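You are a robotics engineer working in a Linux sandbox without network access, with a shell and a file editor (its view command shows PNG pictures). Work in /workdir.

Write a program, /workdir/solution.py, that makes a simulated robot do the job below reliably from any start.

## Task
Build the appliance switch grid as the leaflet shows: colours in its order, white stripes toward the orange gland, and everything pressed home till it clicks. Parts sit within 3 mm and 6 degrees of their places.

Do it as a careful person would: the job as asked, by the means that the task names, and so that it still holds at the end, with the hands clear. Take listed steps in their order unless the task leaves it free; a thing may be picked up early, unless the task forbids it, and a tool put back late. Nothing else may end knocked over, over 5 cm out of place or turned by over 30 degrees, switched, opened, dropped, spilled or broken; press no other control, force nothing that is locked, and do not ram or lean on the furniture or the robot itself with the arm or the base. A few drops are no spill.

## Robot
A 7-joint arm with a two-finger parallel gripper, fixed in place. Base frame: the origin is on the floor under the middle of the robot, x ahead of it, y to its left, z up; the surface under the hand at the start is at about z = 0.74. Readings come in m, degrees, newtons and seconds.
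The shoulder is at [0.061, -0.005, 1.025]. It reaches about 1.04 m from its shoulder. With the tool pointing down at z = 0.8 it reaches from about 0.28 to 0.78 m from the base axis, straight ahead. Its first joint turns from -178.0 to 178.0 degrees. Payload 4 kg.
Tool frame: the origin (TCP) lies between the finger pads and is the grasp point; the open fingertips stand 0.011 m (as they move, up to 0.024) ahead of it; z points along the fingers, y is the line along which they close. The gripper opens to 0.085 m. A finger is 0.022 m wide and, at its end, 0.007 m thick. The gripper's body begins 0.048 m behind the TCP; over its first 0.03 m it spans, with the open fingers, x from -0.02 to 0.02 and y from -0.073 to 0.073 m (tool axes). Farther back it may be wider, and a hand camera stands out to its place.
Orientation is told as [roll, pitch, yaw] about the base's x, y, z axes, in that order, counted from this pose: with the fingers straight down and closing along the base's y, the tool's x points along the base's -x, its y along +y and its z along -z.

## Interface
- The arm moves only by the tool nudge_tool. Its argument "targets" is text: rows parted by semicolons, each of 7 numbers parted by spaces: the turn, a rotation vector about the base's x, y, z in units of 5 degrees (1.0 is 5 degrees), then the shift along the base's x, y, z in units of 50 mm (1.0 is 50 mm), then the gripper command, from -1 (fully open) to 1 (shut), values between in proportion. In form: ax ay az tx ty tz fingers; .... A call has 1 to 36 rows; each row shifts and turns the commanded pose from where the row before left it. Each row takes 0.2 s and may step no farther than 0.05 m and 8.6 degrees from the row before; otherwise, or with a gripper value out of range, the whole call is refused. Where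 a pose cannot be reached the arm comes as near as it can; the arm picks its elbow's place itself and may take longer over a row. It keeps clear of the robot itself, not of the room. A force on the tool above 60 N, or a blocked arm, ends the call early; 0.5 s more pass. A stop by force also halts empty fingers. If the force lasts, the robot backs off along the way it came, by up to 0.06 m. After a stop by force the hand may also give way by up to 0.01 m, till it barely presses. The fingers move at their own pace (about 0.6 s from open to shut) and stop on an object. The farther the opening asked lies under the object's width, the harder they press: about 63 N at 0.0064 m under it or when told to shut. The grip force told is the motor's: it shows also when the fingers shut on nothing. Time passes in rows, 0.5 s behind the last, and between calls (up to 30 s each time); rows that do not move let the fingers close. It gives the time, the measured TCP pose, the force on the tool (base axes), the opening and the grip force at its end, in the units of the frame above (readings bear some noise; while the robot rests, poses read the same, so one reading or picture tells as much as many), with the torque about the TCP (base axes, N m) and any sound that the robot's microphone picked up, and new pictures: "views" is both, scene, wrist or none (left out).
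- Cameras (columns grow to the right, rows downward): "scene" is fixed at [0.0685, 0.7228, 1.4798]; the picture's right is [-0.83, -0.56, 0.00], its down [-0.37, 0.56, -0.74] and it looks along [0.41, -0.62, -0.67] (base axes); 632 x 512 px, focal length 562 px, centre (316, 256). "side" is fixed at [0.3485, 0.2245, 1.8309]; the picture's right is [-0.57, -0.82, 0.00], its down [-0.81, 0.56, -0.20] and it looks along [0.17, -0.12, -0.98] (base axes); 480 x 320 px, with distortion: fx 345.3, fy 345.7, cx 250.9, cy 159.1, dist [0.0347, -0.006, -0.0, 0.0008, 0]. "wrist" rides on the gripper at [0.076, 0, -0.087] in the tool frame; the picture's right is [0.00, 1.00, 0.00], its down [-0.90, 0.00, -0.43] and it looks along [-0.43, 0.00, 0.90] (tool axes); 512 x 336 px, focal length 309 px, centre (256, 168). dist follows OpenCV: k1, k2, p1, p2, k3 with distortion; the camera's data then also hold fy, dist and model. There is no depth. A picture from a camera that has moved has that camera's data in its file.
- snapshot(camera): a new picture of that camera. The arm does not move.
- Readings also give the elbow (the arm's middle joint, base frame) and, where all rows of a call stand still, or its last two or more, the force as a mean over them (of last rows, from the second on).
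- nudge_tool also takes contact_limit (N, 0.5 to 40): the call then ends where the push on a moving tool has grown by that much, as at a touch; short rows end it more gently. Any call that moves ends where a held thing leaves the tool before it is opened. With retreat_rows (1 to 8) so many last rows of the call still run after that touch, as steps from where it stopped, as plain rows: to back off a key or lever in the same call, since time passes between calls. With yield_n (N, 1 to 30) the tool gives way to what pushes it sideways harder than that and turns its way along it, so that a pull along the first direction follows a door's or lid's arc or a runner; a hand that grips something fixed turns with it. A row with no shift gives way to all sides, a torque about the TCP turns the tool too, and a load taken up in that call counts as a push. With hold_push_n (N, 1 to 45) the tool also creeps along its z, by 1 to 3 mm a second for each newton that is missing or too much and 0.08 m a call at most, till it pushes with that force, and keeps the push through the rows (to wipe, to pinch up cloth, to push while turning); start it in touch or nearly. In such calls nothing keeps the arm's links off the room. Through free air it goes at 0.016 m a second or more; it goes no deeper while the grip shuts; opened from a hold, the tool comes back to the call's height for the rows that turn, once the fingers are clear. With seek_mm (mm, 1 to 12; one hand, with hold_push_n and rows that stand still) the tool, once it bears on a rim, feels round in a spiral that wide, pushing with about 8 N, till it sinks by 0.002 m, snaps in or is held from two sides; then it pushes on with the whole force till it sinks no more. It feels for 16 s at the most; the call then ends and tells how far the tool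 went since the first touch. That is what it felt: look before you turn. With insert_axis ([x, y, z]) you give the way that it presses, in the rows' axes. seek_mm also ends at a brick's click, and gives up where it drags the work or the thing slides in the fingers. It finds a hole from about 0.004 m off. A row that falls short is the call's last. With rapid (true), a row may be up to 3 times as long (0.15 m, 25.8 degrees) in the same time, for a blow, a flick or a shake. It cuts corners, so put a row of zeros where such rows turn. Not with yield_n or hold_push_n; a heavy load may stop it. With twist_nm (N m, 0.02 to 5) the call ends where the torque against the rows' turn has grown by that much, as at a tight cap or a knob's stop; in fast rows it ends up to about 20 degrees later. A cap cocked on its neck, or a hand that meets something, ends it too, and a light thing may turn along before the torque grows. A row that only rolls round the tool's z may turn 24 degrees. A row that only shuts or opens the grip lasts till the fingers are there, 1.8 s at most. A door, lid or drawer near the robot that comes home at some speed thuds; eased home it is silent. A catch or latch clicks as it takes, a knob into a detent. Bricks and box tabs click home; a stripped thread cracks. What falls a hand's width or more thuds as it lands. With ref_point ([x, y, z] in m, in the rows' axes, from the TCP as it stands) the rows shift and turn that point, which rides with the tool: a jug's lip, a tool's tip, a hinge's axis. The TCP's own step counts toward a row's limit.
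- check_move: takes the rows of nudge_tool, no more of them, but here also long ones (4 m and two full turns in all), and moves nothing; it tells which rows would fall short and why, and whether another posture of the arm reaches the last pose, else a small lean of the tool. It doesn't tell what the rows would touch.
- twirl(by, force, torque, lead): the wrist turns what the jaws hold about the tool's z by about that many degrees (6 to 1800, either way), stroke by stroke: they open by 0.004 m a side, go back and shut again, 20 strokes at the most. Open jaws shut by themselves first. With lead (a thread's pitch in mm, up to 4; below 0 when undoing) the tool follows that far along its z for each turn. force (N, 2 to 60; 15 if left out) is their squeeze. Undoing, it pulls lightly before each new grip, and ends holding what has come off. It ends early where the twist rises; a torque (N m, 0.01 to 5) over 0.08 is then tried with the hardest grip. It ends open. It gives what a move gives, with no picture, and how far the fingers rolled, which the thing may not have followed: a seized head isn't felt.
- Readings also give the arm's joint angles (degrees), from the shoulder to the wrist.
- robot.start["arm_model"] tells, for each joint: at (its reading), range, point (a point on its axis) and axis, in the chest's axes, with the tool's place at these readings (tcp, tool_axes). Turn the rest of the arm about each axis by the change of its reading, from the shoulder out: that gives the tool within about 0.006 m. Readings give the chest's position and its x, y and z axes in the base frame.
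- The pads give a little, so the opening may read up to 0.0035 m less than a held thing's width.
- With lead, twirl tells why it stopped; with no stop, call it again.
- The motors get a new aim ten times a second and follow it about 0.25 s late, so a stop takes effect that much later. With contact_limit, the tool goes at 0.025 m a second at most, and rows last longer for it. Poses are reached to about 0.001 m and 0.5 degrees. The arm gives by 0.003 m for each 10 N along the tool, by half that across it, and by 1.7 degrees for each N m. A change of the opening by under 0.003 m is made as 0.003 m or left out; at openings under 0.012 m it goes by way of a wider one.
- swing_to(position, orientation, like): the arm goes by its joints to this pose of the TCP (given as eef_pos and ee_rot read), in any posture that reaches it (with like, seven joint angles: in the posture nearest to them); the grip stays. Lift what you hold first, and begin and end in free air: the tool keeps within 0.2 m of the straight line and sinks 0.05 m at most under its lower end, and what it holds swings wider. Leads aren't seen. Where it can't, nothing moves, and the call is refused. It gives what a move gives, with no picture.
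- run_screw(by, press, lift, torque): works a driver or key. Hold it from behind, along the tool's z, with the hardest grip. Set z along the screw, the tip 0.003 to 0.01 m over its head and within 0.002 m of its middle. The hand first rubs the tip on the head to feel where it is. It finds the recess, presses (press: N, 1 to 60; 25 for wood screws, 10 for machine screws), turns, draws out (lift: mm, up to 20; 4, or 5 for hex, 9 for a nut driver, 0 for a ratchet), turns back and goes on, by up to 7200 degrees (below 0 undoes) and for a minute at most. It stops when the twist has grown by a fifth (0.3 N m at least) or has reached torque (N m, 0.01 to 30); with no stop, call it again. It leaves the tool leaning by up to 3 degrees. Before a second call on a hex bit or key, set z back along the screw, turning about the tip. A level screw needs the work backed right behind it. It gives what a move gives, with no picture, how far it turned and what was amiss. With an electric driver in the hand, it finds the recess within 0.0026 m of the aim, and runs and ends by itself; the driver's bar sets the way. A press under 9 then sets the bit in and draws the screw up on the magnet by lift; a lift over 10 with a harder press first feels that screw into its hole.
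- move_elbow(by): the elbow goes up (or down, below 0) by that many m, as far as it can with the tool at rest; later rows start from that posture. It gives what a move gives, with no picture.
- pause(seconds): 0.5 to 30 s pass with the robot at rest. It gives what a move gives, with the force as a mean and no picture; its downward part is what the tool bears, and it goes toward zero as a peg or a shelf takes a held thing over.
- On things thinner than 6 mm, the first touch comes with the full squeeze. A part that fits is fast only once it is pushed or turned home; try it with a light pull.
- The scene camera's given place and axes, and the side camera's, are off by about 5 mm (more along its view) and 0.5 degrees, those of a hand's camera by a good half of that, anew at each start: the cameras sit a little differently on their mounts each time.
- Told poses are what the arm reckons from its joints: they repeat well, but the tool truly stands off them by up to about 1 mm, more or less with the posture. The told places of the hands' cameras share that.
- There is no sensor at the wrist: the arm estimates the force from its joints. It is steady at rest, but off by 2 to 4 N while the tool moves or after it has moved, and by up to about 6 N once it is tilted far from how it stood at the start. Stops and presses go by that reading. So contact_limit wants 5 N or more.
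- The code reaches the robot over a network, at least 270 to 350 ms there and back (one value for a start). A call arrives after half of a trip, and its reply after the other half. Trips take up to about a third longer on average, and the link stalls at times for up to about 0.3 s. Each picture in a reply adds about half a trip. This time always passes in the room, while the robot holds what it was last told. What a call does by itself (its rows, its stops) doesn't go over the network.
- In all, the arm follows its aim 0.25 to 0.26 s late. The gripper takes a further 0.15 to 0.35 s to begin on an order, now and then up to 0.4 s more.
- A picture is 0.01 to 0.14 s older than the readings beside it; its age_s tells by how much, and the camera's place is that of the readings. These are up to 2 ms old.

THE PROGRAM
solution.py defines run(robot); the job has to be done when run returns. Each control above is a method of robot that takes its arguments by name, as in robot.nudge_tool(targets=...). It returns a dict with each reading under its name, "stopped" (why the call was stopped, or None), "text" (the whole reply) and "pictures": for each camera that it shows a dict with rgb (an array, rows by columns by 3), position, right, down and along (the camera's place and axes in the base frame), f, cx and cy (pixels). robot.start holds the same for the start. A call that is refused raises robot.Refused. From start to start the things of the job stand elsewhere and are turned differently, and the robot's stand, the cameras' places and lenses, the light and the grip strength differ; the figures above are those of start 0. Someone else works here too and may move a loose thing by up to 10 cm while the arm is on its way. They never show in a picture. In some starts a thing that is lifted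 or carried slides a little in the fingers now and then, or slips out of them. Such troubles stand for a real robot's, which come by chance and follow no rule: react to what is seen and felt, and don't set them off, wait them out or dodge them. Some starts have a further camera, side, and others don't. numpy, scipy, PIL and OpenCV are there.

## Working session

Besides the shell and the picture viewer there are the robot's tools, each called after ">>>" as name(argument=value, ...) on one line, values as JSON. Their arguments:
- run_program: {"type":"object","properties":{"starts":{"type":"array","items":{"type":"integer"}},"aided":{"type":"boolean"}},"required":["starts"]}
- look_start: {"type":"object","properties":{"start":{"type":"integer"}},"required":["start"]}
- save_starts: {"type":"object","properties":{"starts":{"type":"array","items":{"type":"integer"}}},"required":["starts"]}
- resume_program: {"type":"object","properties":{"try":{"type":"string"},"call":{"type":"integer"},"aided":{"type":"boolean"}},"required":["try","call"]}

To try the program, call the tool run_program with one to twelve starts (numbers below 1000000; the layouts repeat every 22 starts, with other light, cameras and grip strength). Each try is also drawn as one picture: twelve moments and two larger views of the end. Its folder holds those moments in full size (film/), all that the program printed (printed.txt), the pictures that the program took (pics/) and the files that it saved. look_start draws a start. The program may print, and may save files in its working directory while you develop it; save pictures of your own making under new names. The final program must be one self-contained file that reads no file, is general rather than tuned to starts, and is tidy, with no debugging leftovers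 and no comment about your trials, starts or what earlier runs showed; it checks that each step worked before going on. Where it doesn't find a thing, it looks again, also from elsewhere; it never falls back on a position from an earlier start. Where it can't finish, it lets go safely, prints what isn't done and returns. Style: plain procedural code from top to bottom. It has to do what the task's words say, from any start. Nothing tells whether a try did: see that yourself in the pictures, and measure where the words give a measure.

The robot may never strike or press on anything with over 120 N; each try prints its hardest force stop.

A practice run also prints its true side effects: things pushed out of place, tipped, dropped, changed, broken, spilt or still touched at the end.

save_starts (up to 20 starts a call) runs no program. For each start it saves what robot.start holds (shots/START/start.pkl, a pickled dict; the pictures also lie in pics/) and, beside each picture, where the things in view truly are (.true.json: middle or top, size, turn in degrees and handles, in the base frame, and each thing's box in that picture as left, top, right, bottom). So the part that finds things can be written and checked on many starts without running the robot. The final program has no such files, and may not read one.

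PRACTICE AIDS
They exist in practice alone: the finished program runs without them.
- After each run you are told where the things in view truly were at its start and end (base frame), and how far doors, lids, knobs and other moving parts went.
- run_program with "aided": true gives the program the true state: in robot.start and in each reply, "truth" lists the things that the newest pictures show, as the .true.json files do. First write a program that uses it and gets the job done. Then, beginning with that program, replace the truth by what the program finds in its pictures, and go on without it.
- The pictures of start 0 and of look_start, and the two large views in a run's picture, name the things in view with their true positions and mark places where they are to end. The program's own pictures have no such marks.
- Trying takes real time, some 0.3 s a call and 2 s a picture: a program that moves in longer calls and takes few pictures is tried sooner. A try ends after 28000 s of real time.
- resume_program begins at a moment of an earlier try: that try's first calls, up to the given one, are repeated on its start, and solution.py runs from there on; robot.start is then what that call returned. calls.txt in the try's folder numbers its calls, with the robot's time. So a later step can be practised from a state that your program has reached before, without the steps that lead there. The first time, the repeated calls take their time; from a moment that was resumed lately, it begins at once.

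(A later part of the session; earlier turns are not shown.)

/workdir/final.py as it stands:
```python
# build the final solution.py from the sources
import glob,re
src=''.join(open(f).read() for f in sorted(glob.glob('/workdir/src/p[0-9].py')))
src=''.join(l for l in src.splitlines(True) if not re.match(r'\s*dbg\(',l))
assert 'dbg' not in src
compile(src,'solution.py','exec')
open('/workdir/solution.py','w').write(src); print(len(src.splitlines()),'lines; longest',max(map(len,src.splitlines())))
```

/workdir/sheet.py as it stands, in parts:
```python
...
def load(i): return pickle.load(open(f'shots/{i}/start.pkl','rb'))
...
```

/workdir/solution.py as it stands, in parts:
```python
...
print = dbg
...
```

View /workdir/runs/044_start67/film.png

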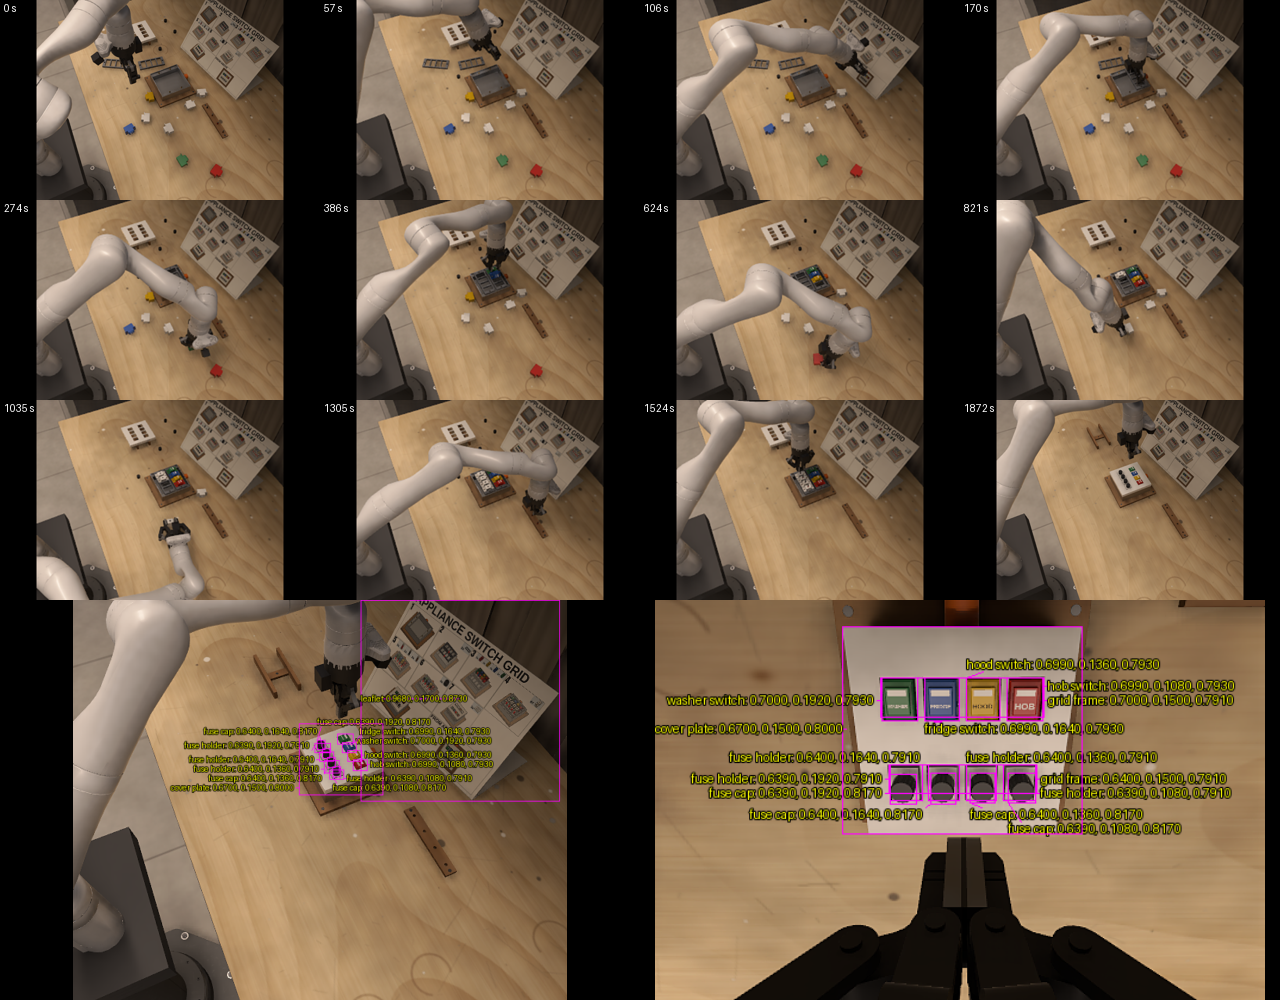

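```bash
cd /workdir && python3 final.py && python3 lint.py; cmp solution.py old/final_2.py && echo same; grep -nE "dbg|INJECT|pickle|open\(|truth" solution.py; md5sum solution.py
```

```text
2056 lines; longest 120
undefined in lathe at
undefined in lathe sides
attrs only stored []
same
d9d4938b67db00453c8721a6a3d49fb3  solution.py
```

>>> run_program(starts=[70,71,72,73,74,75,76])

```text
start 70: the program ran to its end; ended at 1372 s after 671 calls; force stops 0; side effects: none; picture: runs/045_start70/film.png
truly, at the start (base frame, m): brown fuse middle [0.72, -0.032, 0.753], turned -90.0 degrees; brown fuse middle [0.72, -0.122, 0.753], turned -90.0 degrees; black fuse middle [0.72, 0.013, 0.753], turned -90.0 degrees; red fuse middle [0.72, -0.077, 0.753], turned -90.0 degrees; grid frame middle [0.402, 0.229, 0.745], turned -114.0 degrees; grid frame middle [0.775, 0.415, 0.745], turned 87.0 degrees; washer switch middle [0.456, 0.097, 0.752], turned 129.0 degrees; fridge switch middle [0.496, -0.205, 0.752], turned -127.0 degrees; hood switch middle [0.422, 0.018, 0.752], turned -65.0 degrees; hob switch middle [0.663, -0.139, 0.752], turned 95.0 degrees; fuse holder middle [0.665, 0.016, 0.752], turned -53.0 degrees; fuse holder middle [0.571, -0.009, 0.752], turned -100.0 degrees; fuse holder middle [0.829, -0.172, 0.752], turned 29.0 degrees; fuse holder middle [0.578, -0.08, 0.752], turned 22.0 degrees; fuse cap middle [0.635, 0.449, 0.748], turned 108.0 degrees; fuse cap middle [0.574, 0.085, 0.748], turned -69.0 degrees
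truly, at the end (base frame, m): grid frame middle [0.65, 0.2, 0.791], turned -90.0 degrees; grid frame middle [0.59, 0.2, 0.791], turned 90.0 degrees; washer switch middle [0.649, 0.242, 0.793], turned -90.0 degrees; fridge switch middle [0.65, 0.214, 0.793], turned -90.0 degrees; hood switch middle [0.65, 0.186, 0.793], turned -90.0 degrees; hob switch middle [0.65, 0.158, 0.793], turned -90.0 degrees; fuse holder middle [0.59, 0.186, 0.791], turned -90.0 degrees; fuse holder middle [0.589, 0.242, 0.791], turned -90.0 degrees; fuse holder middle [0.589, 0.158, 0.791], turned -90.0 degrees; fuse holder middle [0.589, 0.214, 0.791], turned 90.0 degrees; fuse cap middle [0.589, 0.158, 0.817], turned 160.0 degrees; fuse cap middle [0.589, 0.242, 0.817], turned -75.0 degrees; fuse cap middle [0.59, 0.186, 0.817], turned -108.0 degrees; fuse cap middle [0.589, 0.214, 0.817], turned -3.0 degrees; cover plate middle [0.62, 0.2, 0.8], turned -90.0 degrees; leaflet middle [0.913, 0.1, 0.873], turned -82.0 degrees
The white holder slipped out of the fingers.
The switch grid is built.

start 71: the program ran to its end; ended at 1424 s after 680 calls; force stops 0; side effects: none; picture: runs/045_start71/film.png
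truly, at the start (base frame, m): brown fuse middle [0.67, -0.232, 0.753], turned -90.0 degrees; black fuse middle [0.67, -0.187, 0.753], turned -90.0 degrees; red fuse middle [0.67, -0.277, 0.753], turned -90.0 degrees; grid frame middle [0.335, 0.141, 0.745], turned 122.0 degrees; grid frame middle [0.557, 0.219, 0.745], turned -101.0 degrees; washer switch middle [0.447, -0.011, 0.752], turned -162.0 degrees; fridge switch middle [0.285, -0.129, 0.752], turned -6.0 degrees; hood switch middle [0.658, -0.119, 0.752], turned 77.0 degrees; hob switch middle [0.519, -0.197, 0.752], turned -52.0 degrees; fuse holder middle [0.647, -0.39, 0.752], turned -38.0 degrees; fuse holder middle [0.504, -0.457, 0.752], turned -83.0 degrees; fuse holder middle [0.486, -0.28, 0.752], turned 91.0 degrees; fuse holder middle [0.877, -0.275, 0.752], turned -80.0 degrees; fuse cap middle [0.725, 0.183, 0.748], turned 74.0 degrees; fuse cap middle [0.583, 0.104, 0.748], turned 93.0 degrees; fuse cap middle [0.432, 0.157, 0.748], turned 142.0 degrees
truly, at the end (base frame, m): grid frame middle [0.6, 0.0, 0.791], turned 90.0 degrees; grid frame middle [0.54, 0.0, 0.791], turned -90.0 degrees; washer switch middle [0.599, 0.042, 0.793], turned -90.0 degrees; fridge switch middle [0.599, 0.014, 0.793], turned -90.0 degrees; hood switch middle [0.6, -0.014, 0.793], turned -90.0 degrees; hob switch middle [0.6, -0.042, 0.793], turned -90.0 degrees; fuse holder middle [0.54, -0.014, 0.791], turned 90.0 degrees; fuse holder middle [0.539, 0.014, 0.791], turned -90.0 degrees; fuse holder middle [0.54, 0.042, 0.791], turned -90.0 degrees; fuse holder middle [0.539, -0.042, 0.791], turned 90.0 degrees; fuse cap middle [0.54, -0.042, 0.817], turned -86.0 degrees; fuse cap middle [0.539, 0.014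, 0.817], turned 96.0 degrees; fuse cap middle [0.54, 0.042, 0.817], turned -153.0 degrees; fuse cap middle [0.54, -0.014, 0.817], turned -177.0 degrees; cover plate middle [0.57, 0.0, 0.8], turned -90.0 degrees; leaflet middle [0.888, 0.044, 0.873], turned -79.0 degrees
The green switch slipped out of the fingers.
The blue switch slipped out of the fingers.
The blue switch slipped out of the fingers.
The white holder slipped out of the fingers.
The switch grid is built.

start 72: the program ran to its end; ended at 1522 s after 728 calls; force stops 0; side effects: none; picture: runs/045_start72/film.png
truly, at the start (base frame, m): brown fuse middle [0.72, -0.232, 0.753], turned -90.0 degrees; brown fuse middle [0.72, -0.322, 0.753], turned -90.0 degrees; black fuse middle [0.72, -0.187, 0.753], turned -90.0 degrees; red fuse middle [0.72, -0.277, 0.753], turned -90.0 degrees; grid frame middle [0.456, 0.155, 0.745], turned -6.0 degrees; grid frame middle [0.828, 0.328, 0.745], turned -54.0 degrees; washer switch middle [0.636, -0.225, 0.752], turned -19.0 degrees; fridge switch middle [0.531, -0.34, 0.752], turned 55.0 degrees; hood switch middle [0.619, -0.316, 0.752], turned 144.0 degrees; hob switch middle [0.441, -0.088, 0.752], turned -76.0 degrees; fuse holder middle [0.521, -0.221, 0.752], turned 24.0 degrees; fuse holder middle [0.438, -0.004, 0.752], turned 79.0 degrees; fuse holder middle [0.77, 0.069, 0.752], turned 33.0 degrees; fuse holder middle [0.651, -0.43, 0.752], turned -180.0 degrees; fuse cap middle [0.638, -0.169, 0.748], turned 89.0 degrees; fuse cap middle [0.466, 0.431, 0.748], turned 55.0 degrees
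truly, at the end (base frame, m): grid frame middle [0.65, 0.0, 0.791], turned -90.0 degrees; grid frame middle [0.59, 0.0, 0.791], turned -90.0 degrees; washer switch middle [0.65, 0.042, 0.793], turned -90.0 degrees; fridge switch middle [0.649, 0.014, 0.793], turned -90.0 degrees; hood switch middle [0.649, -0.014, 0.793], turned -90.0 degrees; hob switch middle [0.65, -0.042, 0.793], turned -90.0 degrees; fuse holder middle [0.59, 0.014, 0.791], turned -90.0 degrees; fuse holder middle [0.589, 0.042, 0.791], turned -90.0 degrees; fuse holder middle [0.59, -0.014, 0.791], turned 90.0 degrees; fuse holder middle [0.59, -0.042, 0.791], turned 90.0 degrees; fuse cap middle [0.59, 0.014, 0.817], turned -166.0 degrees; fuse cap middle [0.589, 0.042, 0.817], turned 92.0 degrees; fuse cap middle [0.59, -0.014, 0.817], turned 81.0 degrees; fuse cap middle [0.59, -0.042, 0.817], turned 173.0 degrees; cover plate middle [0.62, 0.0, 0.8], turned -90.0 degrees; leaflet middle [0.923, -0.029, 0.873], turned -93.0 degrees
The white holder slipped out of the fingers.
The switch grid is built.

start 73: the program ran to its end; ended at 2005 s after 930 calls; force stops 0; side effects: none; picture: runs/045_start73/film.png
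truly, at the start (base frame, m): brown fuse middle [0.72, -0.232, 0.753], turned -90.0 degrees; brown fuse middle [0.72, -0.322, 0.753], turned -90.0 degrees; black fuse middle [0.72, -0.187, 0.753], turned -90.0 degrees; red fuse middle [0.72, -0.277, 0.753], turned -90.0 degrees; grid frame middle [0.387, 0.147, 0.745], turned 109.0 degrees; grid frame middle [0.596, 0.174, 0.745], turned -19.0 degrees; washer switch middle [0.451, -0.278, 0.752], turned -116.0 degrees; fridge switch middle [0.751, -0.103, 0.752], turned -114.0 degrees; hood switch middle [0.448, -0.054, 0.752], turned 22.0 degrees; hob switch middle [0.47, -0.184, 0.752], turned -151.0 degrees; fuse holder middle [0.586, -0.23, 0.752], turned 112.0 degrees; fuse holder middle [0.464, -0.417, 0.752], turned -9.0 degrees; fuse holder middle [0.671, -0.434, 0.752], turned 59.0 degrees; fuse holder middle [0.76, -0.408, 0.752], turned -8.0 degrees; fuse cap middle [0.862, 0.265, 0.748], turned 113.0 degrees; fuse cap middle [0.708, 0.272, 0.748], turned -114.0 degrees
truly, at the end (base frame, m): grid frame middle [0.65, 0.0, 0.791], turned 90.0 degrees; grid frame middle [0.59, 0.0, 0.791], turned -90.0 degrees; washer switch middle [0.649, 0.042, 0.793], turned -90.0 degrees; fridge switch middle [0.649, 0.014, 0.793], turned -90.0 degrees; hood switch middle [0.65, -0.014, 0.793], turned -89.0 degrees; hob switch middle [0.65, -0.042, 0.793], turned -90.0 degrees; fuse holder middle [0.589, 0.042, 0.791], turned -90.0 degrees; fuse holder middle [0.589, 0.014, 0.791], turned -90.0 degrees; fuse holder middle [0.589, -0.014, 0.791], turned 90.0 degrees; fuse holder middle [0.59, -0.042, 0.791], turned 90.0 degrees; fuse cap middle [0.589, -0.014, 0.817], turned -48.0 degrees; fuse cap middle [0.589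, 0.014, 0.817], turned -9.0 degrees; fuse cap middle [0.59, -0.042, 0.817], turned 124.0 degrees; fuse cap middle [0.589, 0.042, 0.817], turned 52.0 degrees; cover plate middle [0.62, 0.0, 0.8], turned -89.0 degrees; leaflet middle [0.934, -0.047, 0.873], turned -100.0 degrees
The switch grid is built.

start 74: the program ran to its end; ended at 1433 s after 696 calls; force stops 0; side effects: none; picture: runs/045_start74/film.png
truly, at the start (base frame, m): brown fuse middle [0.72, -0.032, 0.753], turned -90.0 degrees; black fuse middle [0.72, 0.013, 0.753], turned -90.0 degrees; red fuse middle [0.72, -0.077, 0.753], turned -90.0 degrees; grid frame middle [0.424, 0.162, 0.745], turned 120.0 degrees; grid frame middle [0.638, 0.414, 0.745], turned -98.0 degrees; washer switch middle [0.617, 0.014, 0.752], turned -171.0 degrees; fridge switch middle [0.371, -0.15, 0.752], turned -96.0 degrees; hood switch middle [0.728, 0.056, 0.752], turned -88.0 degrees; hob switch middle [0.649, -0.15, 0.752], turned -61.0 degrees; fuse holder middle [0.816, -0.135, 0.752], turned -107.0 degrees; fuse holder middle [0.572, -0.108, 0.752], turned 74.0 degrees; fuse holder middle [0.681, -0.258, 0.752], turned 157.0 degrees; fuse holder middle [0.421, -0.033, 0.752], turned 82.0 degrees; fuse cap middle [0.67, 0.062, 0.748], turned 6.0 degrees; fuse cap middle [0.54, 0.393, 0.748], turned 139.0 degrees; fuse cap middle [0.715, 0.379, 0.748], turned -66.0 degrees
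truly, at the end (base frame, m): grid frame middle [0.65, 0.2, 0.791], turned 90.0 degrees; grid frame middle [0.59, 0.2, 0.791], turned -90.0 degrees; washer switch middle [0.649, 0.242, 0.793], turned -90.0 degrees; fridge switch middle [0.65, 0.214, 0.793], turned -90.0 degrees; hood switch middle [0.649, 0.186, 0.793], turned -90.0 degrees; hob switch middle [0.649, 0.158, 0.793], turned -90.0 degrees; fuse holder middle [0.589, 0.158, 0.791], turned 90.0 degrees; fuse holder middle [0.589, 0.214, 0.791], turned -90.0 degrees; fuse holder middle [0.589, 0.186, 0.791], turned -90.0 degrees; fuse holder middle [0.59, 0.242, 0.791], turned 90.0 degrees; fuse cap middle [0.589, 0.214, 0.817], turned 87.0 degrees; fuse cap middle [0.589, 0.186, 0.817], turned 132.0 degrees; fuse cap middle [0.589, 0.158, 0.817], turned -6.0 degrees; fuse cap middle [0.59, 0.242, 0.817], turned 145.0 degrees; cover plate middle [0.62, 0.2, 0.8], turned -90.0 degrees; leaflet middle [0.9, 0.187, 0.873], turned -97.0 degrees
The white holder slipped out of the fingers.
The white holder slipped out of the fingers.
The white holder slipped out of the fingers.
The switch grid is built.

start 75: the program ran to its end; ended at 1593 s after 743 calls; force stops 0; side effects: none; picture: runs/045_start75/film.png
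truly, at the start (base frame, m): brown fuse middle [0.72, -0.232, 0.753], turned -90.0 degrees; brown fuse middle [0.72, -0.322, 0.753], turned -90.0 degrees; black fuse middle [0.72, -0.187, 0.753], turned -90.0 degrees; red fuse middle [0.72, -0.277, 0.753], turned -90.0 degrees; grid frame middle [0.452, 0.177, 0.745], turned 20.0 degrees; grid frame middle [0.675, 0.229, 0.745], turned -106.0 degrees; washer switch middle [0.41, -0.155, 0.752], turned -10.0 degrees; fridge switch middle [0.775, -0.147, 0.752], turned 161.0 degrees; hood switch middle [0.668, -0.13, 0.752], turned -26.0 degrees; hob switch middle [0.428, -0.314, 0.752], turned 29.0 degrees; fuse holder middle [0.747, -0.01, 0.752], turned -123.0 degrees; fuse holder middle [0.416, -0.074, 0.752], turned 99.0 degrees; fuse holder middle [0.468, -0.427, 0.752], turned -132.0 degrees; fuse holder middle [0.716, -0.372, 0.752], turned 27.0 degrees; fuse cap middle [0.699, 0.115, 0.748], turned -49.0 degrees; fuse cap middle [0.755, 0.12, 0.748], turned -162.0 degrees
truly, at the end (base frame, m): grid frame middle [0.65, 0.0, 0.791], turned -90.0 degrees; grid frame middle [0.59, 0.0, 0.791], turned -90.0 degrees; washer switch middle [0.65, 0.042, 0.793], turned -90.0 degrees; fridge switch middle [0.65, 0.014, 0.793], turned -90.0 degrees; hood switch middle [0.649, -0.014, 0.793], turned -90.0 degrees; hob switch middle [0.649, -0.042, 0.793], turned -90.0 degrees; fuse holder middle [0.59, -0.014, 0.791], turned 90.0 degrees; fuse holder middle [0.589, 0.042, 0.791], turned -90.0 degrees; fuse holder middle [0.589, 0.014, 0.791], turned -90.0 degrees; fuse holder middle [0.59, -0.042, 0.791], turned 90.0 degrees; fuse cap middle [0.589, 0.042, 0.817], turned -45.0 degrees; fuse cap middle [0.589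, 0.014, 0.817], turned -80.0 degrees; fuse cap middle [0.59, -0.014, 0.817], turned 160.0 degrees; fuse cap middle [0.59, -0.042, 0.817], turned -133.0 degrees; cover plate middle [0.62, 0.0, 0.8], turned -90.0 degrees; leaflet middle [0.943, -0.011, 0.873], turned -85.0 degrees
The green switch slipped out of the fingers.
The blue switch slipped out of the fingers.
The switch grid is built.

start 76: the program ran to its end; ended at 1688 s after 801 calls; force stops 0; side effects: none; picture: runs/045_start76/film.png
truly, at the start (base frame, m): brown fuse middle [0.67, -0.123, 0.753], turned -90.0 degrees; red fuse middle [0.67, -0.078, 0.753], turned -90.0 degrees; grid frame middle [0.448, 0.356, 0.745], turned 18.0 degrees; grid frame middle [0.563, 0.424, 0.745], turned -91.0 degrees; washer switch middle [0.424, -0.063, 0.752], turned 5.0 degrees; fridge switch middle [0.381, 0.206, 0.752], turned -131.0 degrees; hood switch middle [0.367, 0.084, 0.752], turned 19.0 degrees; hob switch middle [0.793, -0.075, 0.752], turned 79.0 degrees; fuse holder middle [0.573, 0.03, 0.752], turned 178.0 degrees; fuse holder middle [0.414, -0.186, 0.752], turned 98.0 degrees; fuse holder middle [0.564, -0.05, 0.752], turned 0.0 degrees; fuse holder middle [0.502, -0.189, 0.752], turned -74.0 degrees; fuse cap middle [0.717, 0.11, 0.748], turned -161.0 degrees; fuse cap middle [0.614, 0.586, 0.748], turned -11.0 degrees; fuse cap middle [0.727, 0.279, 0.748], turned 32.0 degrees; fuse cap middle [0.67, 0.469, 0.748], turned -38.0 degrees
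truly, at the end (base frame, m): grid frame middle [0.6, 0.2, 0.791], turned -90.0 degrees; grid frame middle [0.54, 0.2, 0.791], turned -90.0 degrees; washer switch middle [0.599, 0.242, 0.793], turned -90.0 degrees; fridge switch middle [0.599, 0.214, 0.793], turned -90.0 degrees; hood switch middle [0.599, 0.186, 0.793], turned -90.0 degrees; hob switch middle [0.599, 0.158, 0.793], turned -90.0 degrees; fuse holder middle [0.539, 0.158, 0.791], turned -90.0 degrees; fuse holder middle [0.539, 0.242, 0.791], turned 90.0 degrees; fuse holder middle [0.539, 0.186, 0.791], turned -90.0 degrees; fuse holder middle [0.539, 0.214, 0.791], turned -90.0 degrees; fuse cap middle [0.539, 0.242, 0.817], turned -114.0 degrees; fuse cap middle [0.539, 0.158, 0.817], turned 99.0 degrees; fuse cap middle [0.539, 0.214, 0.817], turned 102.0 degrees; fuse cap middle [0.539, 0.186, 0.817], turned -3.0 degrees; cover plate middle [0.57, 0.2, 0.8], turned -90.0 degrees; leaflet middle [0.874, 0.235, 0.873], turned -96.0 degrees
The switch grid is built.
```

```bash
cd /workdir; md5sum solution.py; ls runs | tail -8; ls runs/045_start70 runs/045_start70/pics | head -20; sed -n 1,5p runs/045_start70/calls.txt | cut -c1-300; sed -n 520,530p runs/045_start70/calls.txt | cut -c1-300; cat runs/045_start70/pics/$(ls runs/045_start70/pics | grep json | sed -n 100p)
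```

```text
d9d4938b67db00453c8721a6a3d49fb3  solution.py
044_start69
045_start70
045_start71
045_start72
045_start73
045_start74
045_start75
045_start76
runs/045_start70:
calls.txt
film
film.png
pics
printed.txt
solution.py

runs/045_start70/pics:
000_scene.json
000_scene.png
000_side.json
000_side.png
000_wrist.json
000_wrist.png
007_wrist.json
007_wrist.png
011_wrist.json
011_wrist.png
016_wrist.json
1 10.7 s nudge_tool
2 15.1 s nudge_tool
3 17.1 s move_elbow
4 18.2 s move_elbow
5 18.5 s snapshot
520 1108.1 s move_elbow
521 1108.4 s snapshot
522 1110.8 s nudge_tool
523 1112.7 s move_elbow
524 1113.0 s snapshot
525 1116.5 s nudge_tool
526 1116.8 s snapshot
527 1118.1 s nudge_tool
528 1120.5 s nudge_tool
529 1122.0 s nudge_tool
530 1123.2 s nudge_tool
{"position": [0.5906, 0.1666, 0.9496], "right": [-1.0, 0.0047, -0.0052], "down": [0.0021, 0.904, 0.4276], "along": [0.0066, 0.4276, -0.9039], "f": 308.6, "cx": 256.0, "cy": 168.0, "age_s": 0.047}
```

>>> run_program(starts=[78,80,81,82,83,84,85])

```text
start 78: the program ran to its end; ended at 1394 s after 672 calls; force stops 0; side effects: none; picture: runs/046_start78/film.png
truly, at the start (base frame, m): brown fuse middle [0.67, -0.232, 0.753], turned -90.0 degrees; brown fuse middle [0.67, -0.322, 0.753], turned -90.0 degrees; black fuse middle [0.67, -0.187, 0.753], turned -90.0 degrees; red fuse middle [0.67, -0.277, 0.753], turned -90.0 degrees; grid frame middle [0.459, 0.226, 0.745], turned 24.0 degrees; grid frame middle [0.633, 0.205, 0.745], turned -115.0 degrees; washer switch middle [0.355, 0.005, 0.752], turned 163.0 degrees; fridge switch middle [0.53, -0.382, 0.752], turned -9.0 degrees; hood switch middle [0.647, -0.415, 0.752], turned 49.0 degrees; hob switch middle [0.731, -0.381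, 0.752], turned 85.0 degrees; fuse holder middle [0.437, 0.11, 0.752], turned 42.0 degrees; fuse holder middle [0.733, -0.041, 0.752], turned 59.0 degrees; fuse holder middle [0.314, -0.191, 0.752], turned 20.0 degrees; fuse holder middle [0.546, -0.194, 0.752], turned -150.0 degrees; fuse cap middle [0.592, -0.134, 0.748], turned 116.0 degrees; fuse cap middle [0.762, 0.247, 0.748], turned -67.0 degrees
truly, at the end (base frame, m): grid frame middle [0.6, 0.0, 0.791], turned -90.0 degrees; grid frame middle [0.54, 0.0, 0.791], turned -90.0 degrees; washer switch middle [0.599, 0.042, 0.793], turned -90.0 degrees; fridge switch middle [0.599, 0.014, 0.793], turned -90.0 degrees; hood switch middle [0.6, -0.014, 0.793], turned -90.0 degrees; hob switch middle [0.6, -0.042, 0.793], turned -90.0 degrees; fuse holder middle [0.539, 0.014, 0.791], turned -90.0 degrees; fuse holder middle [0.54, -0.042, 0.791], turned 90.0 degrees; fuse holder middle [0.54, 0.042, 0.791], turned -90.0 degrees; fuse holder middle [0.54, -0.014, 0.791], turned 90.0 degrees; fuse cap middle [0.54, 0.042, 0.817], turned -152.0 degrees; fuse cap middle [0.54, -0.042, 0.817], turned -170.0 degrees; fuse cap middle [0.539, 0.014, 0.817], turned 178.0 degrees; fuse cap middle [0.54, -0.014, 0.817], turned 132.0 degrees; cover plate middle [0.57, 0.0, 0.8], turned -90.0 degrees; leaflet middle [0.889, -0.018, 0.873], turned -86.0 degrees
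The switch grid is built.

start 80: the program ran to its end; ended at 1430 s after 700 calls; force stops 0; side effects: none; picture: runs/046_start80/film.png
truly, at the start (base frame, m): brown fuse middle [0.72, -0.182, 0.753], turned -90.0 degrees; brown fuse middle [0.72, -0.272, 0.753], turned -90.0 degrees; black fuse middle [0.72, -0.137, 0.753], turned -90.0 degrees; grid frame middle [0.442, -0.086, 0.745], turned 177.0 degrees; grid frame middle [0.65, 0.275, 0.745], turned 22.0 degrees; washer switch middle [0.532, -0.27, 0.752], turned 143.0 degrees; fridge switch middle [0.491, 0.025, 0.752], turned -115.0 degrees; hood switch middle [0.444, -0.17, 0.752], turned -149.0 degrees; hob switch middle [0.505, 0.191, 0.752], turned 144.0 degrees; fuse holder middle [0.82, -0.214, 0.752], turned -107.0 degrees; fuse holder middle [0.743, -0.009, 0.752], turned 126.0 degrees; fuse holder middle [0.627, -0.27, 0.752], turned -70.0 degrees; fuse holder middle [0.482, -0.365, 0.752], turned -16.0 degrees; fuse cap middle [0.688, 0.201, 0.748], turned -11.0 degrees; fuse cap middle [0.77, 0.221, 0.748], turned 158.0 degrees; fuse cap middle [0.834, 0.367, 0.748], turned 21.0 degrees
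truly, at the end (base frame, m): grid frame middle [0.65, 0.05, 0.791], turned -90.0 degrees; grid frame middle [0.59, 0.05, 0.791], turned -90.0 degrees; washer switch middle [0.649, 0.092, 0.793], turned -90.0 degrees; fridge switch middle [0.65, 0.064, 0.793], turned -90.0 degrees; hood switch middle [0.649, 0.036, 0.793], turned -90.0 degrees; hob switch middle [0.649, 0.008, 0.793], turned -90.0 degrees; fuse holder middle [0.589, 0.008, 0.791], turned -90.0 degrees; fuse holder middle [0.589, 0.036, 0.791], turned -90.0 degrees; fuse holder middle [0.59, 0.064, 0.791], turned -90.0 degrees; fuse holder middle [0.59, 0.092, 0.791], turned -90.0 degrees; fuse cap middle [0.59, 0.064, 0.817], turned 62.0 degrees; fuse cap middle [0.589, 0.036, 0.817], turned -132.0 degrees; fuse cap middle [0.589, 0.008, 0.817], turned 28.0 degrees; fuse cap middle [0.59, 0.092, 0.817], turned -8.0 degrees; cover plate middle [0.62, 0.05, 0.8], turned -90.0 degrees; leaflet middle [0.945, 0.08, 0.873], turned -76.0 degrees
The switch grid is built.

start 81: the program ran to its end; ended at 1390 s after 673 calls; force stops 0; side effects: none; picture: runs/046_start81/film.png
truly, at the start (base frame, m): brown fuse middle [0.67, -0.182, 0.753], turned -90.0 degrees; brown fuse middle [0.67, -0.272, 0.753], turned -90.0 degrees; black fuse middle [0.67, -0.137, 0.753], turned -90.0 degrees; red fuse middle [0.67, -0.227, 0.753], turned -90.0 degrees; grid frame middle [0.387, 0.121, 0.745], turned 76.0 degrees; grid frame middle [0.602, 0.247, 0.745], turned -76.0 degrees; washer switch middle [0.45, -0.101, 0.752], turned 78.0 degrees; fridge switch middle [0.409, -0.025, 0.752], turned -56.0 degrees; hood switch middle [0.419, -0.297, 0.752], turned -74.0 degrees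; hob switch middle [0.381, -0.113, 0.752], turned -9.0 degrees; fuse holder middle [0.589, -0.315, 0.752], turned 156.0 degrees; fuse holder middle [0.688, 0.043, 0.752], turned -28.0 degrees; fuse holder middle [0.675, -0.366, 0.752], turned -47.0 degrees; fuse holder middle [0.52, -0.153, 0.752], turned 163.0 degrees; fuse cap middle [0.691, 0.23, 0.748], turned -8.0 degrees; fuse cap middle [0.685, 0.301, 0.748], turned -48.0 degrees
truly, at the end (base frame, m): grid frame middle [0.6, 0.05, 0.791], turned 90.0 degrees; grid frame middle [0.54, 0.05, 0.791], turned -90.0 degrees; washer switch middle [0.599, 0.092, 0.793], turned -90.0 degrees; fridge switch middle [0.599, 0.064, 0.793], turned -90.0 degrees; hood switch middle [0.599, 0.036, 0.793], turned -89.0 degrees; hob switch middle [0.6, 0.008, 0.793], turned -90.0 degrees; fuse holder middle [0.54, 0.064, 0.791], turned -90.0 degrees; fuse holder middle [0.539, 0.036, 0.791], turned -90.0 degrees; fuse holder middle [0.539, 0.008, 0.791], turned -90.0 degrees; fuse holder middle [0.54, 0.092, 0.791], turned -90.0 degrees; fuse cap middle [0.54, 0.064, 0.817], turned 56.0 degrees; fuse cap middle [0.539, 0.036, 0.817], turned 16.0 degrees; fuse cap middle [0.54, 0.092, 0.817], turned 169.0 degrees; fuse cap middle [0.539, 0.008, 0.817], turned -45.0 degrees; cover plate middle [0.57, 0.05, 0.8], turned -90.0 degrees; leaflet middle [0.883, -0.011, 0.873], turned -99.0 degrees
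The switch grid is built.

start 82: the program ran to its end; ended at 1489 s after 732 calls; force stops 0; side effects: none; picture: runs/046_start82/film.png
truly, at the start (base frame, m): brown fuse middle [0.72, -0.232, 0.753], turned -90.0 degrees; brown fuse middle [0.72, -0.322, 0.753], turned -90.0 degrees; black fuse middle [0.72, -0.187, 0.753], turned -90.0 degrees; red fuse middle [0.72, -0.277, 0.753], turned -90.0 degrees; grid frame middle [0.42, 0.168, 0.745], turned 70.0 degrees; grid frame middle [0.65, 0.21, 0.745], turned -74.0 degrees; washer switch middle [0.404, 0.037, 0.752], turned 146.0 degrees; fridge switch middle [0.512, -0.152, 0.752], turned 7.0 degrees; hood switch middle [0.682, -0.392, 0.752], turned 46.0 degrees; hob switch middle [0.583, -0.128, 0.752], turned -6.0 degrees; fuse holder middle [0.755, -0.121, 0.752], turned -104.0 degrees; fuse holder middle [0.375, -0.265, 0.752], turned -123.0 degrees; fuse holder middle [0.512, -0.422, 0.752], turned 77.0 degrees; fuse holder middle [0.657, -0.179, 0.752], turned 163.0 degrees; fuse cap middle [0.534, 0.178, 0.748], turned 41.0 degrees; fuse cap middle [0.788, 0.058, 0.748], turned -157.0 degrees
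truly, at the end (base frame, m): grid frame middle [0.65, 0.0, 0.791], turned 90.0 degrees; grid frame middle [0.59, 0.0, 0.791], turned -90.0 degrees; washer switch middle [0.649, 0.042, 0.793], turned -90.0 degrees; fridge switch middle [0.649, 0.014, 0.793], turned -90.0 degrees; hood switch middle [0.649, -0.014, 0.793], turned -90.0 degrees; hob switch middle [0.65, -0.042, 0.793], turned -90.0 degrees; fuse holder middle [0.59, -0.042, 0.791], turned 90.0 degrees; fuse holder middle [0.589, 0.014, 0.791], turned -90.0 degrees; fuse holder middle [0.589, 0.042, 0.791], turned -90.0 degrees; fuse holder middle [0.589, -0.014, 0.791], turned 90.0 degrees; fuse cap middle [0.589, 0.042, 0.817], turned 115.0 degrees; fuse cap middle [0.589, 0.014, 0.817], turned -102.0 degrees; fuse cap middle [0.59, -0.042, 0.817], turned 137.0 degrees; fuse cap middle [0.59, -0.014, 0.817], turned -174.0 degrees; cover plate middle [0.62, 0.0, 0.8], turned -90.0 degrees; leaflet middle [0.918, -0.043, 0.873], turned -88.0 degrees
The switch grid is built.

start 83: the program ran to its end; ended at 1489 s after 728 calls; force stops 0; side effects: none; picture: runs/046_start83/film.png
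truly, at the start (base frame, m): brown fuse middle [0.72, -0.132, 0.753], turned -90.0 degrees; brown fuse middle [0.72, -0.222, 0.753], turned -90.0 degrees; black fuse middle [0.72, -0.087, 0.753], turned -90.0 degrees; red fuse middle [0.72, -0.177, 0.753], turned -90.0 degrees; grid frame middle [0.373, 0.213, 0.745], turned -40.0 degrees; grid frame middle [0.557, 0.326, 0.745], turned -98.0 degrees; washer switch middle [0.759, -0.247, 0.752], turned 15.0 degrees; fridge switch middle [0.418, 0.084, 0.752], turned 63.0 degrees; hood switch middle [0.417, -0.036, 0.752], turned 90.0 degrees; hob switch middle [0.485, -0.233, 0.752], turned -163.0 degrees; fuse holder middle [0.642, 0.264, 0.752], turned -116.0 degrees; fuse holder middle [0.526, -0.155, 0.752], turned -96.0 degrees; fuse holder middle [0.567, -0.322, 0.752], turned -116.0 degrees; fuse holder middle [0.759, -0.097, 0.752], turned -12.0 degrees; fuse cap middle [0.418, 0.458, 0.748], turned 63.0 degrees; fuse cap middle [0.733, 0.47, 0.748], turned 140.0 degrees
truly, at the end (base frame, m): grid frame middle [0.65, 0.1, 0.791], turned -90.0 degrees; grid frame middle [0.59, 0.1, 0.791], turned -90.0 degrees; washer switch middle [0.65, 0.142, 0.793], turned -90.0 degrees; fridge switch middle [0.649, 0.114, 0.793], turned -90.0 degrees; hood switch middle [0.649, 0.086, 0.793], turned -90.0 degrees; hob switch middle [0.649, 0.058, 0.793], turned -90.0 degrees; fuse holder middle [0.589, 0.086, 0.791], turned -90.0 degrees; fuse holder middle [0.589, 0.142, 0.791], turned 90.0 degrees; fuse holder middle [0.59, 0.114, 0.791], turned -90.0 degrees; fuse holder middle [0.589, 0.058, 0.791], turned -90.0 degrees; fuse cap middle [0.589, 0.142, 0.817], turned 94.0 degrees; fuse cap middle [0.589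, 0.058, 0.817], turned -74.0 degrees; fuse cap middle [0.589, 0.086, 0.817], turned -172.0 degrees; fuse cap middle [0.59, 0.114, 0.817], turned 80.0 degrees; cover plate middle [0.62, 0.1, 0.8], turned -90.0 degrees; leaflet middle [0.929, 0.089, 0.873], turned -96.0 degrees
The white holder slipped out of the fingers.
The white holder slipped out of the fingers.
The switch grid is built.

start 84: the program ran to its end; ended at 1433 s after 677 calls; force stops 0; side effects: none; picture: runs/046_start84/film.png
truly, at the start (base frame, m): brown fuse middle [0.72, -0.222, 0.753], turned -90.0 degrees; black fuse middle [0.72, -0.087, 0.753], turned -90.0 degrees; red fuse middle [0.72, -0.177, 0.753], turned -90.0 degrees; grid frame middle [0.459, 0.325, 0.745], turned 27.0 degrees; grid frame middle [0.616, 0.3, 0.745], turned 94.0 degrees; washer switch middle [0.77, -0.011, 0.752], turned 17.0 degrees; fridge switch middle [0.443, 0.164, 0.752], turned 10.0 degrees; hood switch middle [0.442, 0.049, 0.752], turned -106.0 degrees; hob switch middle [0.573, -0.217, 0.752], turned 166.0 degrees; fuse holder middle [0.598, -0.127, 0.752], turned 70.0 degrees; fuse holder middle [0.456, -0.035, 0.752], turned -140.0 degrees; fuse holder middle [0.355, -0.248, 0.752], turned -94.0 degrees; fuse holder middle [0.645, -0.273, 0.752], turned 20.0 degrees; fuse cap middle [0.543, 0.236, 0.748], turned -18.0 degrees; fuse cap middle [0.727, 0.411, 0.748], turned 63.0 degrees; fuse cap middle [0.419, 0.24, 0.748], turned 90.0 degrees
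truly, at the end (base frame, m): grid frame middle [0.65, 0.1, 0.791], turned -90.0 degrees; grid frame middle [0.59, 0.1, 0.791], turned 90.0 degrees; washer switch middle [0.649, 0.142, 0.793], turned -90.0 degrees; fridge switch middle [0.649, 0.114, 0.793], turned -90.0 degrees; hood switch middle [0.649, 0.086, 0.793], turned -90.0 degrees; hob switch middle [0.649, 0.058, 0.793], turned -90.0 degrees; fuse holder middle [0.589, 0.086, 0.791], turned -90.0 degrees; fuse holder middle [0.589, 0.114, 0.791], turned -90.0 degrees; fuse holder middle [0.589, 0.142, 0.791], turned -90.0 degrees; fuse holder middle [0.59, 0.058, 0.791], turned -90.0 degrees; fuse cap middle [0.589, 0.114, 0.817], turned 45.0 degrees; fuse cap middle [0.59, 0.058, 0.817], turned -171.0 degrees; fuse cap middle [0.589, 0.142, 0.817], turned 154.0 degrees; fuse cap middle [0.589, 0.086, 0.817], turned 171.0 degrees; cover plate middle [0.62, 0.1, 0.8], turned -90.0 degrees; leaflet middle [0.935, 0.176, 0.873], turned -95.0 degrees
The switch grid is built.

start 85: the program ran to its end; ended at 1471 s after 681 calls; force stops 0; side effects: none; picture: runs/046_start85/film.png
truly, at the start (base frame, m): brown fuse middle [0.67, -0.132, 0.753], turned -90.0 degrees; brown fuse middle [0.67, -0.222, 0.753], turned -90.0 degrees; black fuse middle [0.67, -0.087, 0.753], turned -90.0 degrees; red fuse middle [0.67, -0.177, 0.753], turned -90.0 degrees; grid frame middle [0.392, 0.394, 0.745], turned 107.0 degrees; grid frame middle [0.669, 0.299, 0.745], turned 83.0 degrees; washer switch middle [0.337, 0.027, 0.752], turned -12.0 degrees; fridge switch middle [0.517, -0.023, 0.752], turned 55.0 degrees; hood switch middle [0.65, -0.383, 0.752], turned -87.0 degrees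; hob switch middle [0.572, -0.174, 0.752], turned -6.0 degrees; fuse holder middle [0.54, 0.279, 0.752], turned -131.0 degrees; fuse holder middle [0.512, -0.217, 0.752], turned 4.0 degrees; fuse holder middle [0.357, -0.321, 0.752], turned 128.0 degrees; fuse holder middle [0.726, -0.218, 0.752], turned 166.0 degrees; fuse cap middle [0.7, 0.132, 0.748], turned 144.0 degrees; fuse cap middle [0.42, 0.096, 0.748], turned 87.0 degrees
truly, at the end (base frame, m): grid frame middle [0.6, 0.1, 0.791], turned 90.0 degrees; grid frame middle [0.54, 0.1, 0.791], turned 90.0 degrees; washer switch middle [0.599, 0.142, 0.793], turned -90.0 degrees; fridge switch middle [0.599, 0.114, 0.793], turned -90.0 degrees; hood switch middle [0.599, 0.086, 0.793], turned -90.0 degrees; hob switch middle [0.6, 0.059, 0.793], turned -90.0 degrees; fuse holder middle [0.539, 0.086, 0.791], turned -90.0 degrees; fuse holder middle [0.539, 0.114, 0.791], turned 90.0 degrees; fuse holder middle [0.54, 0.142, 0.791], turned -90.0 degrees; fuse holder middle [0.54, 0.058, 0.791], turned -90.0 degrees; fuse cap middle [0.539, 0.086, 0.817], turned -139.0 degrees; fuse cap middle [0.54, 0.142, 0.817], turned 160.0 degrees; fuse cap middle [0.54, 0.058, 0.817], turned 112.0 degrees; fuse cap middle [0.539, 0.114, 0.817], turned 121.0 degrees; cover plate middle [0.57, 0.1, 0.8], turned -89.0 degrees; leaflet middle [0.892, 0.073, 0.873], turned -81.0 degrees
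The switch grid is built.
```

```bash
cd /workdir && cat > chk_fuse.py <<'E'
import json, glob, numpy as np, cv2
# run: (box x, box y); true fuse places from the tool's start readout (y of brown, brown, black, red)
R = {'045_start70':(.62,.2,.72,.013),'045_start71':(.57,0,.67,-.187),'045_start72':(.62,0,.72,-.187),'045_start73':(.62,0,.72,-.187),
     '045_start74':(.62,.2,.72,.013),'045_start75':(.62,0,.72,-.187),'045_start76':(.57,.2,.67,.012),'046_start78':(.57,0,.67,-.187),
     '046_start80':(.62,.05,.72,-.137),'046_start81':(.57,.05,.67,-.137),'046_start82':(.62,0,.72,-.187),'046_start83':(.62,.1,.72,-.087),
     '046_start84':(.62,.1,.72,-.087),'046_start85':(.57,.1,.67,-.087)}
tiles=[]
for run,(bx,by,fx,fy) in R.items():
    slots={'black':fy,'brown1':fy-.045,'red':fy-.09,'brown2':fy-.135}
    ev=[]; last=None; shot=None
    for f in sorted(glob.glob(f'runs/{run}/pics/*_wrist.json'), key=lambda s:int(s.split('/')[-1].split('_')[0])):
        c=json.load(open(f)); r,d,a,p=(np.array(c[k]) for k in('right','down','along','position'))
        x=-0.902*d-0.431*a; z=-0.431*d+0.902*a; tcp=p-0.076*x+0.087*z
        tip=tcp+(0.045+0.022)*z
        for n,y in slots.items():
            if np.hypot(tip[0]-fx,tip[1]-y)<0.008 and abs(tip[2]-0.757)<0.012: last=n
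        if last:
            q=tcp+0.022*z
            for k,y in enumerate((.042,.014,-.014,-.042)):
                if np.hypot(q[0]-(bx-.03),q[1]-by-y)<0.008 and q[2]<0.86: ev.append(f'{last}->{k+1}'); last=None; shot=f; break
    print(run, ev)
    fs=sorted(glob.glob(f'runs/{run}/pics/*_wrist.json'), key=lambda s:int(s.split('/')[-1].split('_')[0]))
    f=fs[fs.index(shot)+1]; c=json.load(open(f)); im=cv2.imread(f.replace('.json','.png'))
    r,d,a,p=(np.array(c[k]) for k in('right','down','along','position'))
    P=np.array([[bx-.03+dx,by+dy,.812] for dx,dy in((.03,.065),(.03,-.065),(-.03,-.065),(-.03,.065))])-p
    uv=np.c_[P@r,P@d]/(P@a)[:,None]*c['f']+(c['cx'],c['cy'])
    H=cv2.getPerspectiveTransform(uv.astype('f4'),np.float32([[0,0],[390,0],[390,180],[0,180]]))
    t=cv2.warpPerspective(im,H,(390,180)); cv2.putText(t,run[-2:],(4,18),0,.6,(0,255,255),2); tiles.append(t)
tiles+= [0*tiles[0]]*(-len(tiles)%3)
cv2.imwrite('v/fuses.png',np.vstack([np.hstack(tiles[k:k+3]) for k in range(0,len(tiles),3)]))
E
python3 chk_fuse.py; for d in runs/045_* runs/046_*; do echo "$d slips $(grep -c slipped $d/printed.txt) $(tail -1 $d/printed.txt) $(cmp -s $d/solution.py solution.py && echo samefile)"; done
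python3 - <<'E'
import cv2,glob,numpy as np
t=[]
for d in sorted(glob.glob('/workdir/runs/045_*')+glob.glob('/workdir/runs/046_*')):
    im=cv2.imread(d+'/film.png'); c=cv2.resize(im[600:1000,655:1265],(380,250)); cv2.putText(c,d[-2:],(4,240),0,.7,(255,255,0),2); t.append(c)
t+=[0*t[0]]*(-len(t)%4)
cv2.imwrite('/workdir/v/ends.png',np.vstack([np.hstack(t[k:k+4]) for k in range(0,len(t),4)]))
E
```

```text
045_start70 ['brown1->1', 'brown2->2', 'black->3', 'red->4']
045_start71 ['brown1->1', 'brown2->2', 'black->3', 'red->4']
045_start72 ['brown1->1', 'brown2->2', 'black->3', 'red->4']
045_start73 ['brown1->1', 'brown2->2', 'black->3', 'red->4']
045_start74 ['brown1->1', 'brown2->2', 'black->3', 'red->4']
045_start75 ['brown1->1', 'brown2->2', 'black->3', 'red->4']
045_start76 ['brown1->1', 'brown2->2', 'black->3', 'red->4']
046_start78 ['brown1->1', 'brown2->2', 'black->3', 'red->4']
046_start80 ['brown1->1', 'brown2->2', 'black->3', 'red->4']
046_start81 ['brown1->1', 'brown2->2', 'black->3', 'red->4']
046_start82 ['brown1->1', 'brown2->2', 'black->3', 'red->4']
046_start83 ['brown1->1', 'brown2->2', 'black->3', 'red->4']
046_start84 ['brown1->1', 'brown2->2', 'black->3', 'red->4']
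046_start85 ['brown1->1', 'brown2->2', 'black->3', 'red->4']
runs/045_start70 slips 1 The switch grid is built. samefile
runs/045_start71 slips 4 The switch grid is built. samefile
runs/045_start72 slips 1 The switch grid is built. samefile
runs/045_start73 slips 0 The switch grid is built. samefile
runs/045_start74 slips 3 The switch grid is built. samefile
runs/045_start75 slips 2 The switch grid is built. samefile
runs/045_start76 slips 0 The switch grid is built. samefile
runs/046_start78 slips 0 The switch grid is built. samefile
runs/046_start80 slips 0 The switch grid is built. samefile
runs/046_start81 slips 0 The switch grid is built. samefile
runs/046_start82 slips 0 The switch grid is built. samefile
runs/046_start83 slips 2 The switch grid is built. samefile
runs/046_start84 slips 0 The switch grid is built. samefile
runs/046_start85 slips 0 The switch grid is built. samefile
```

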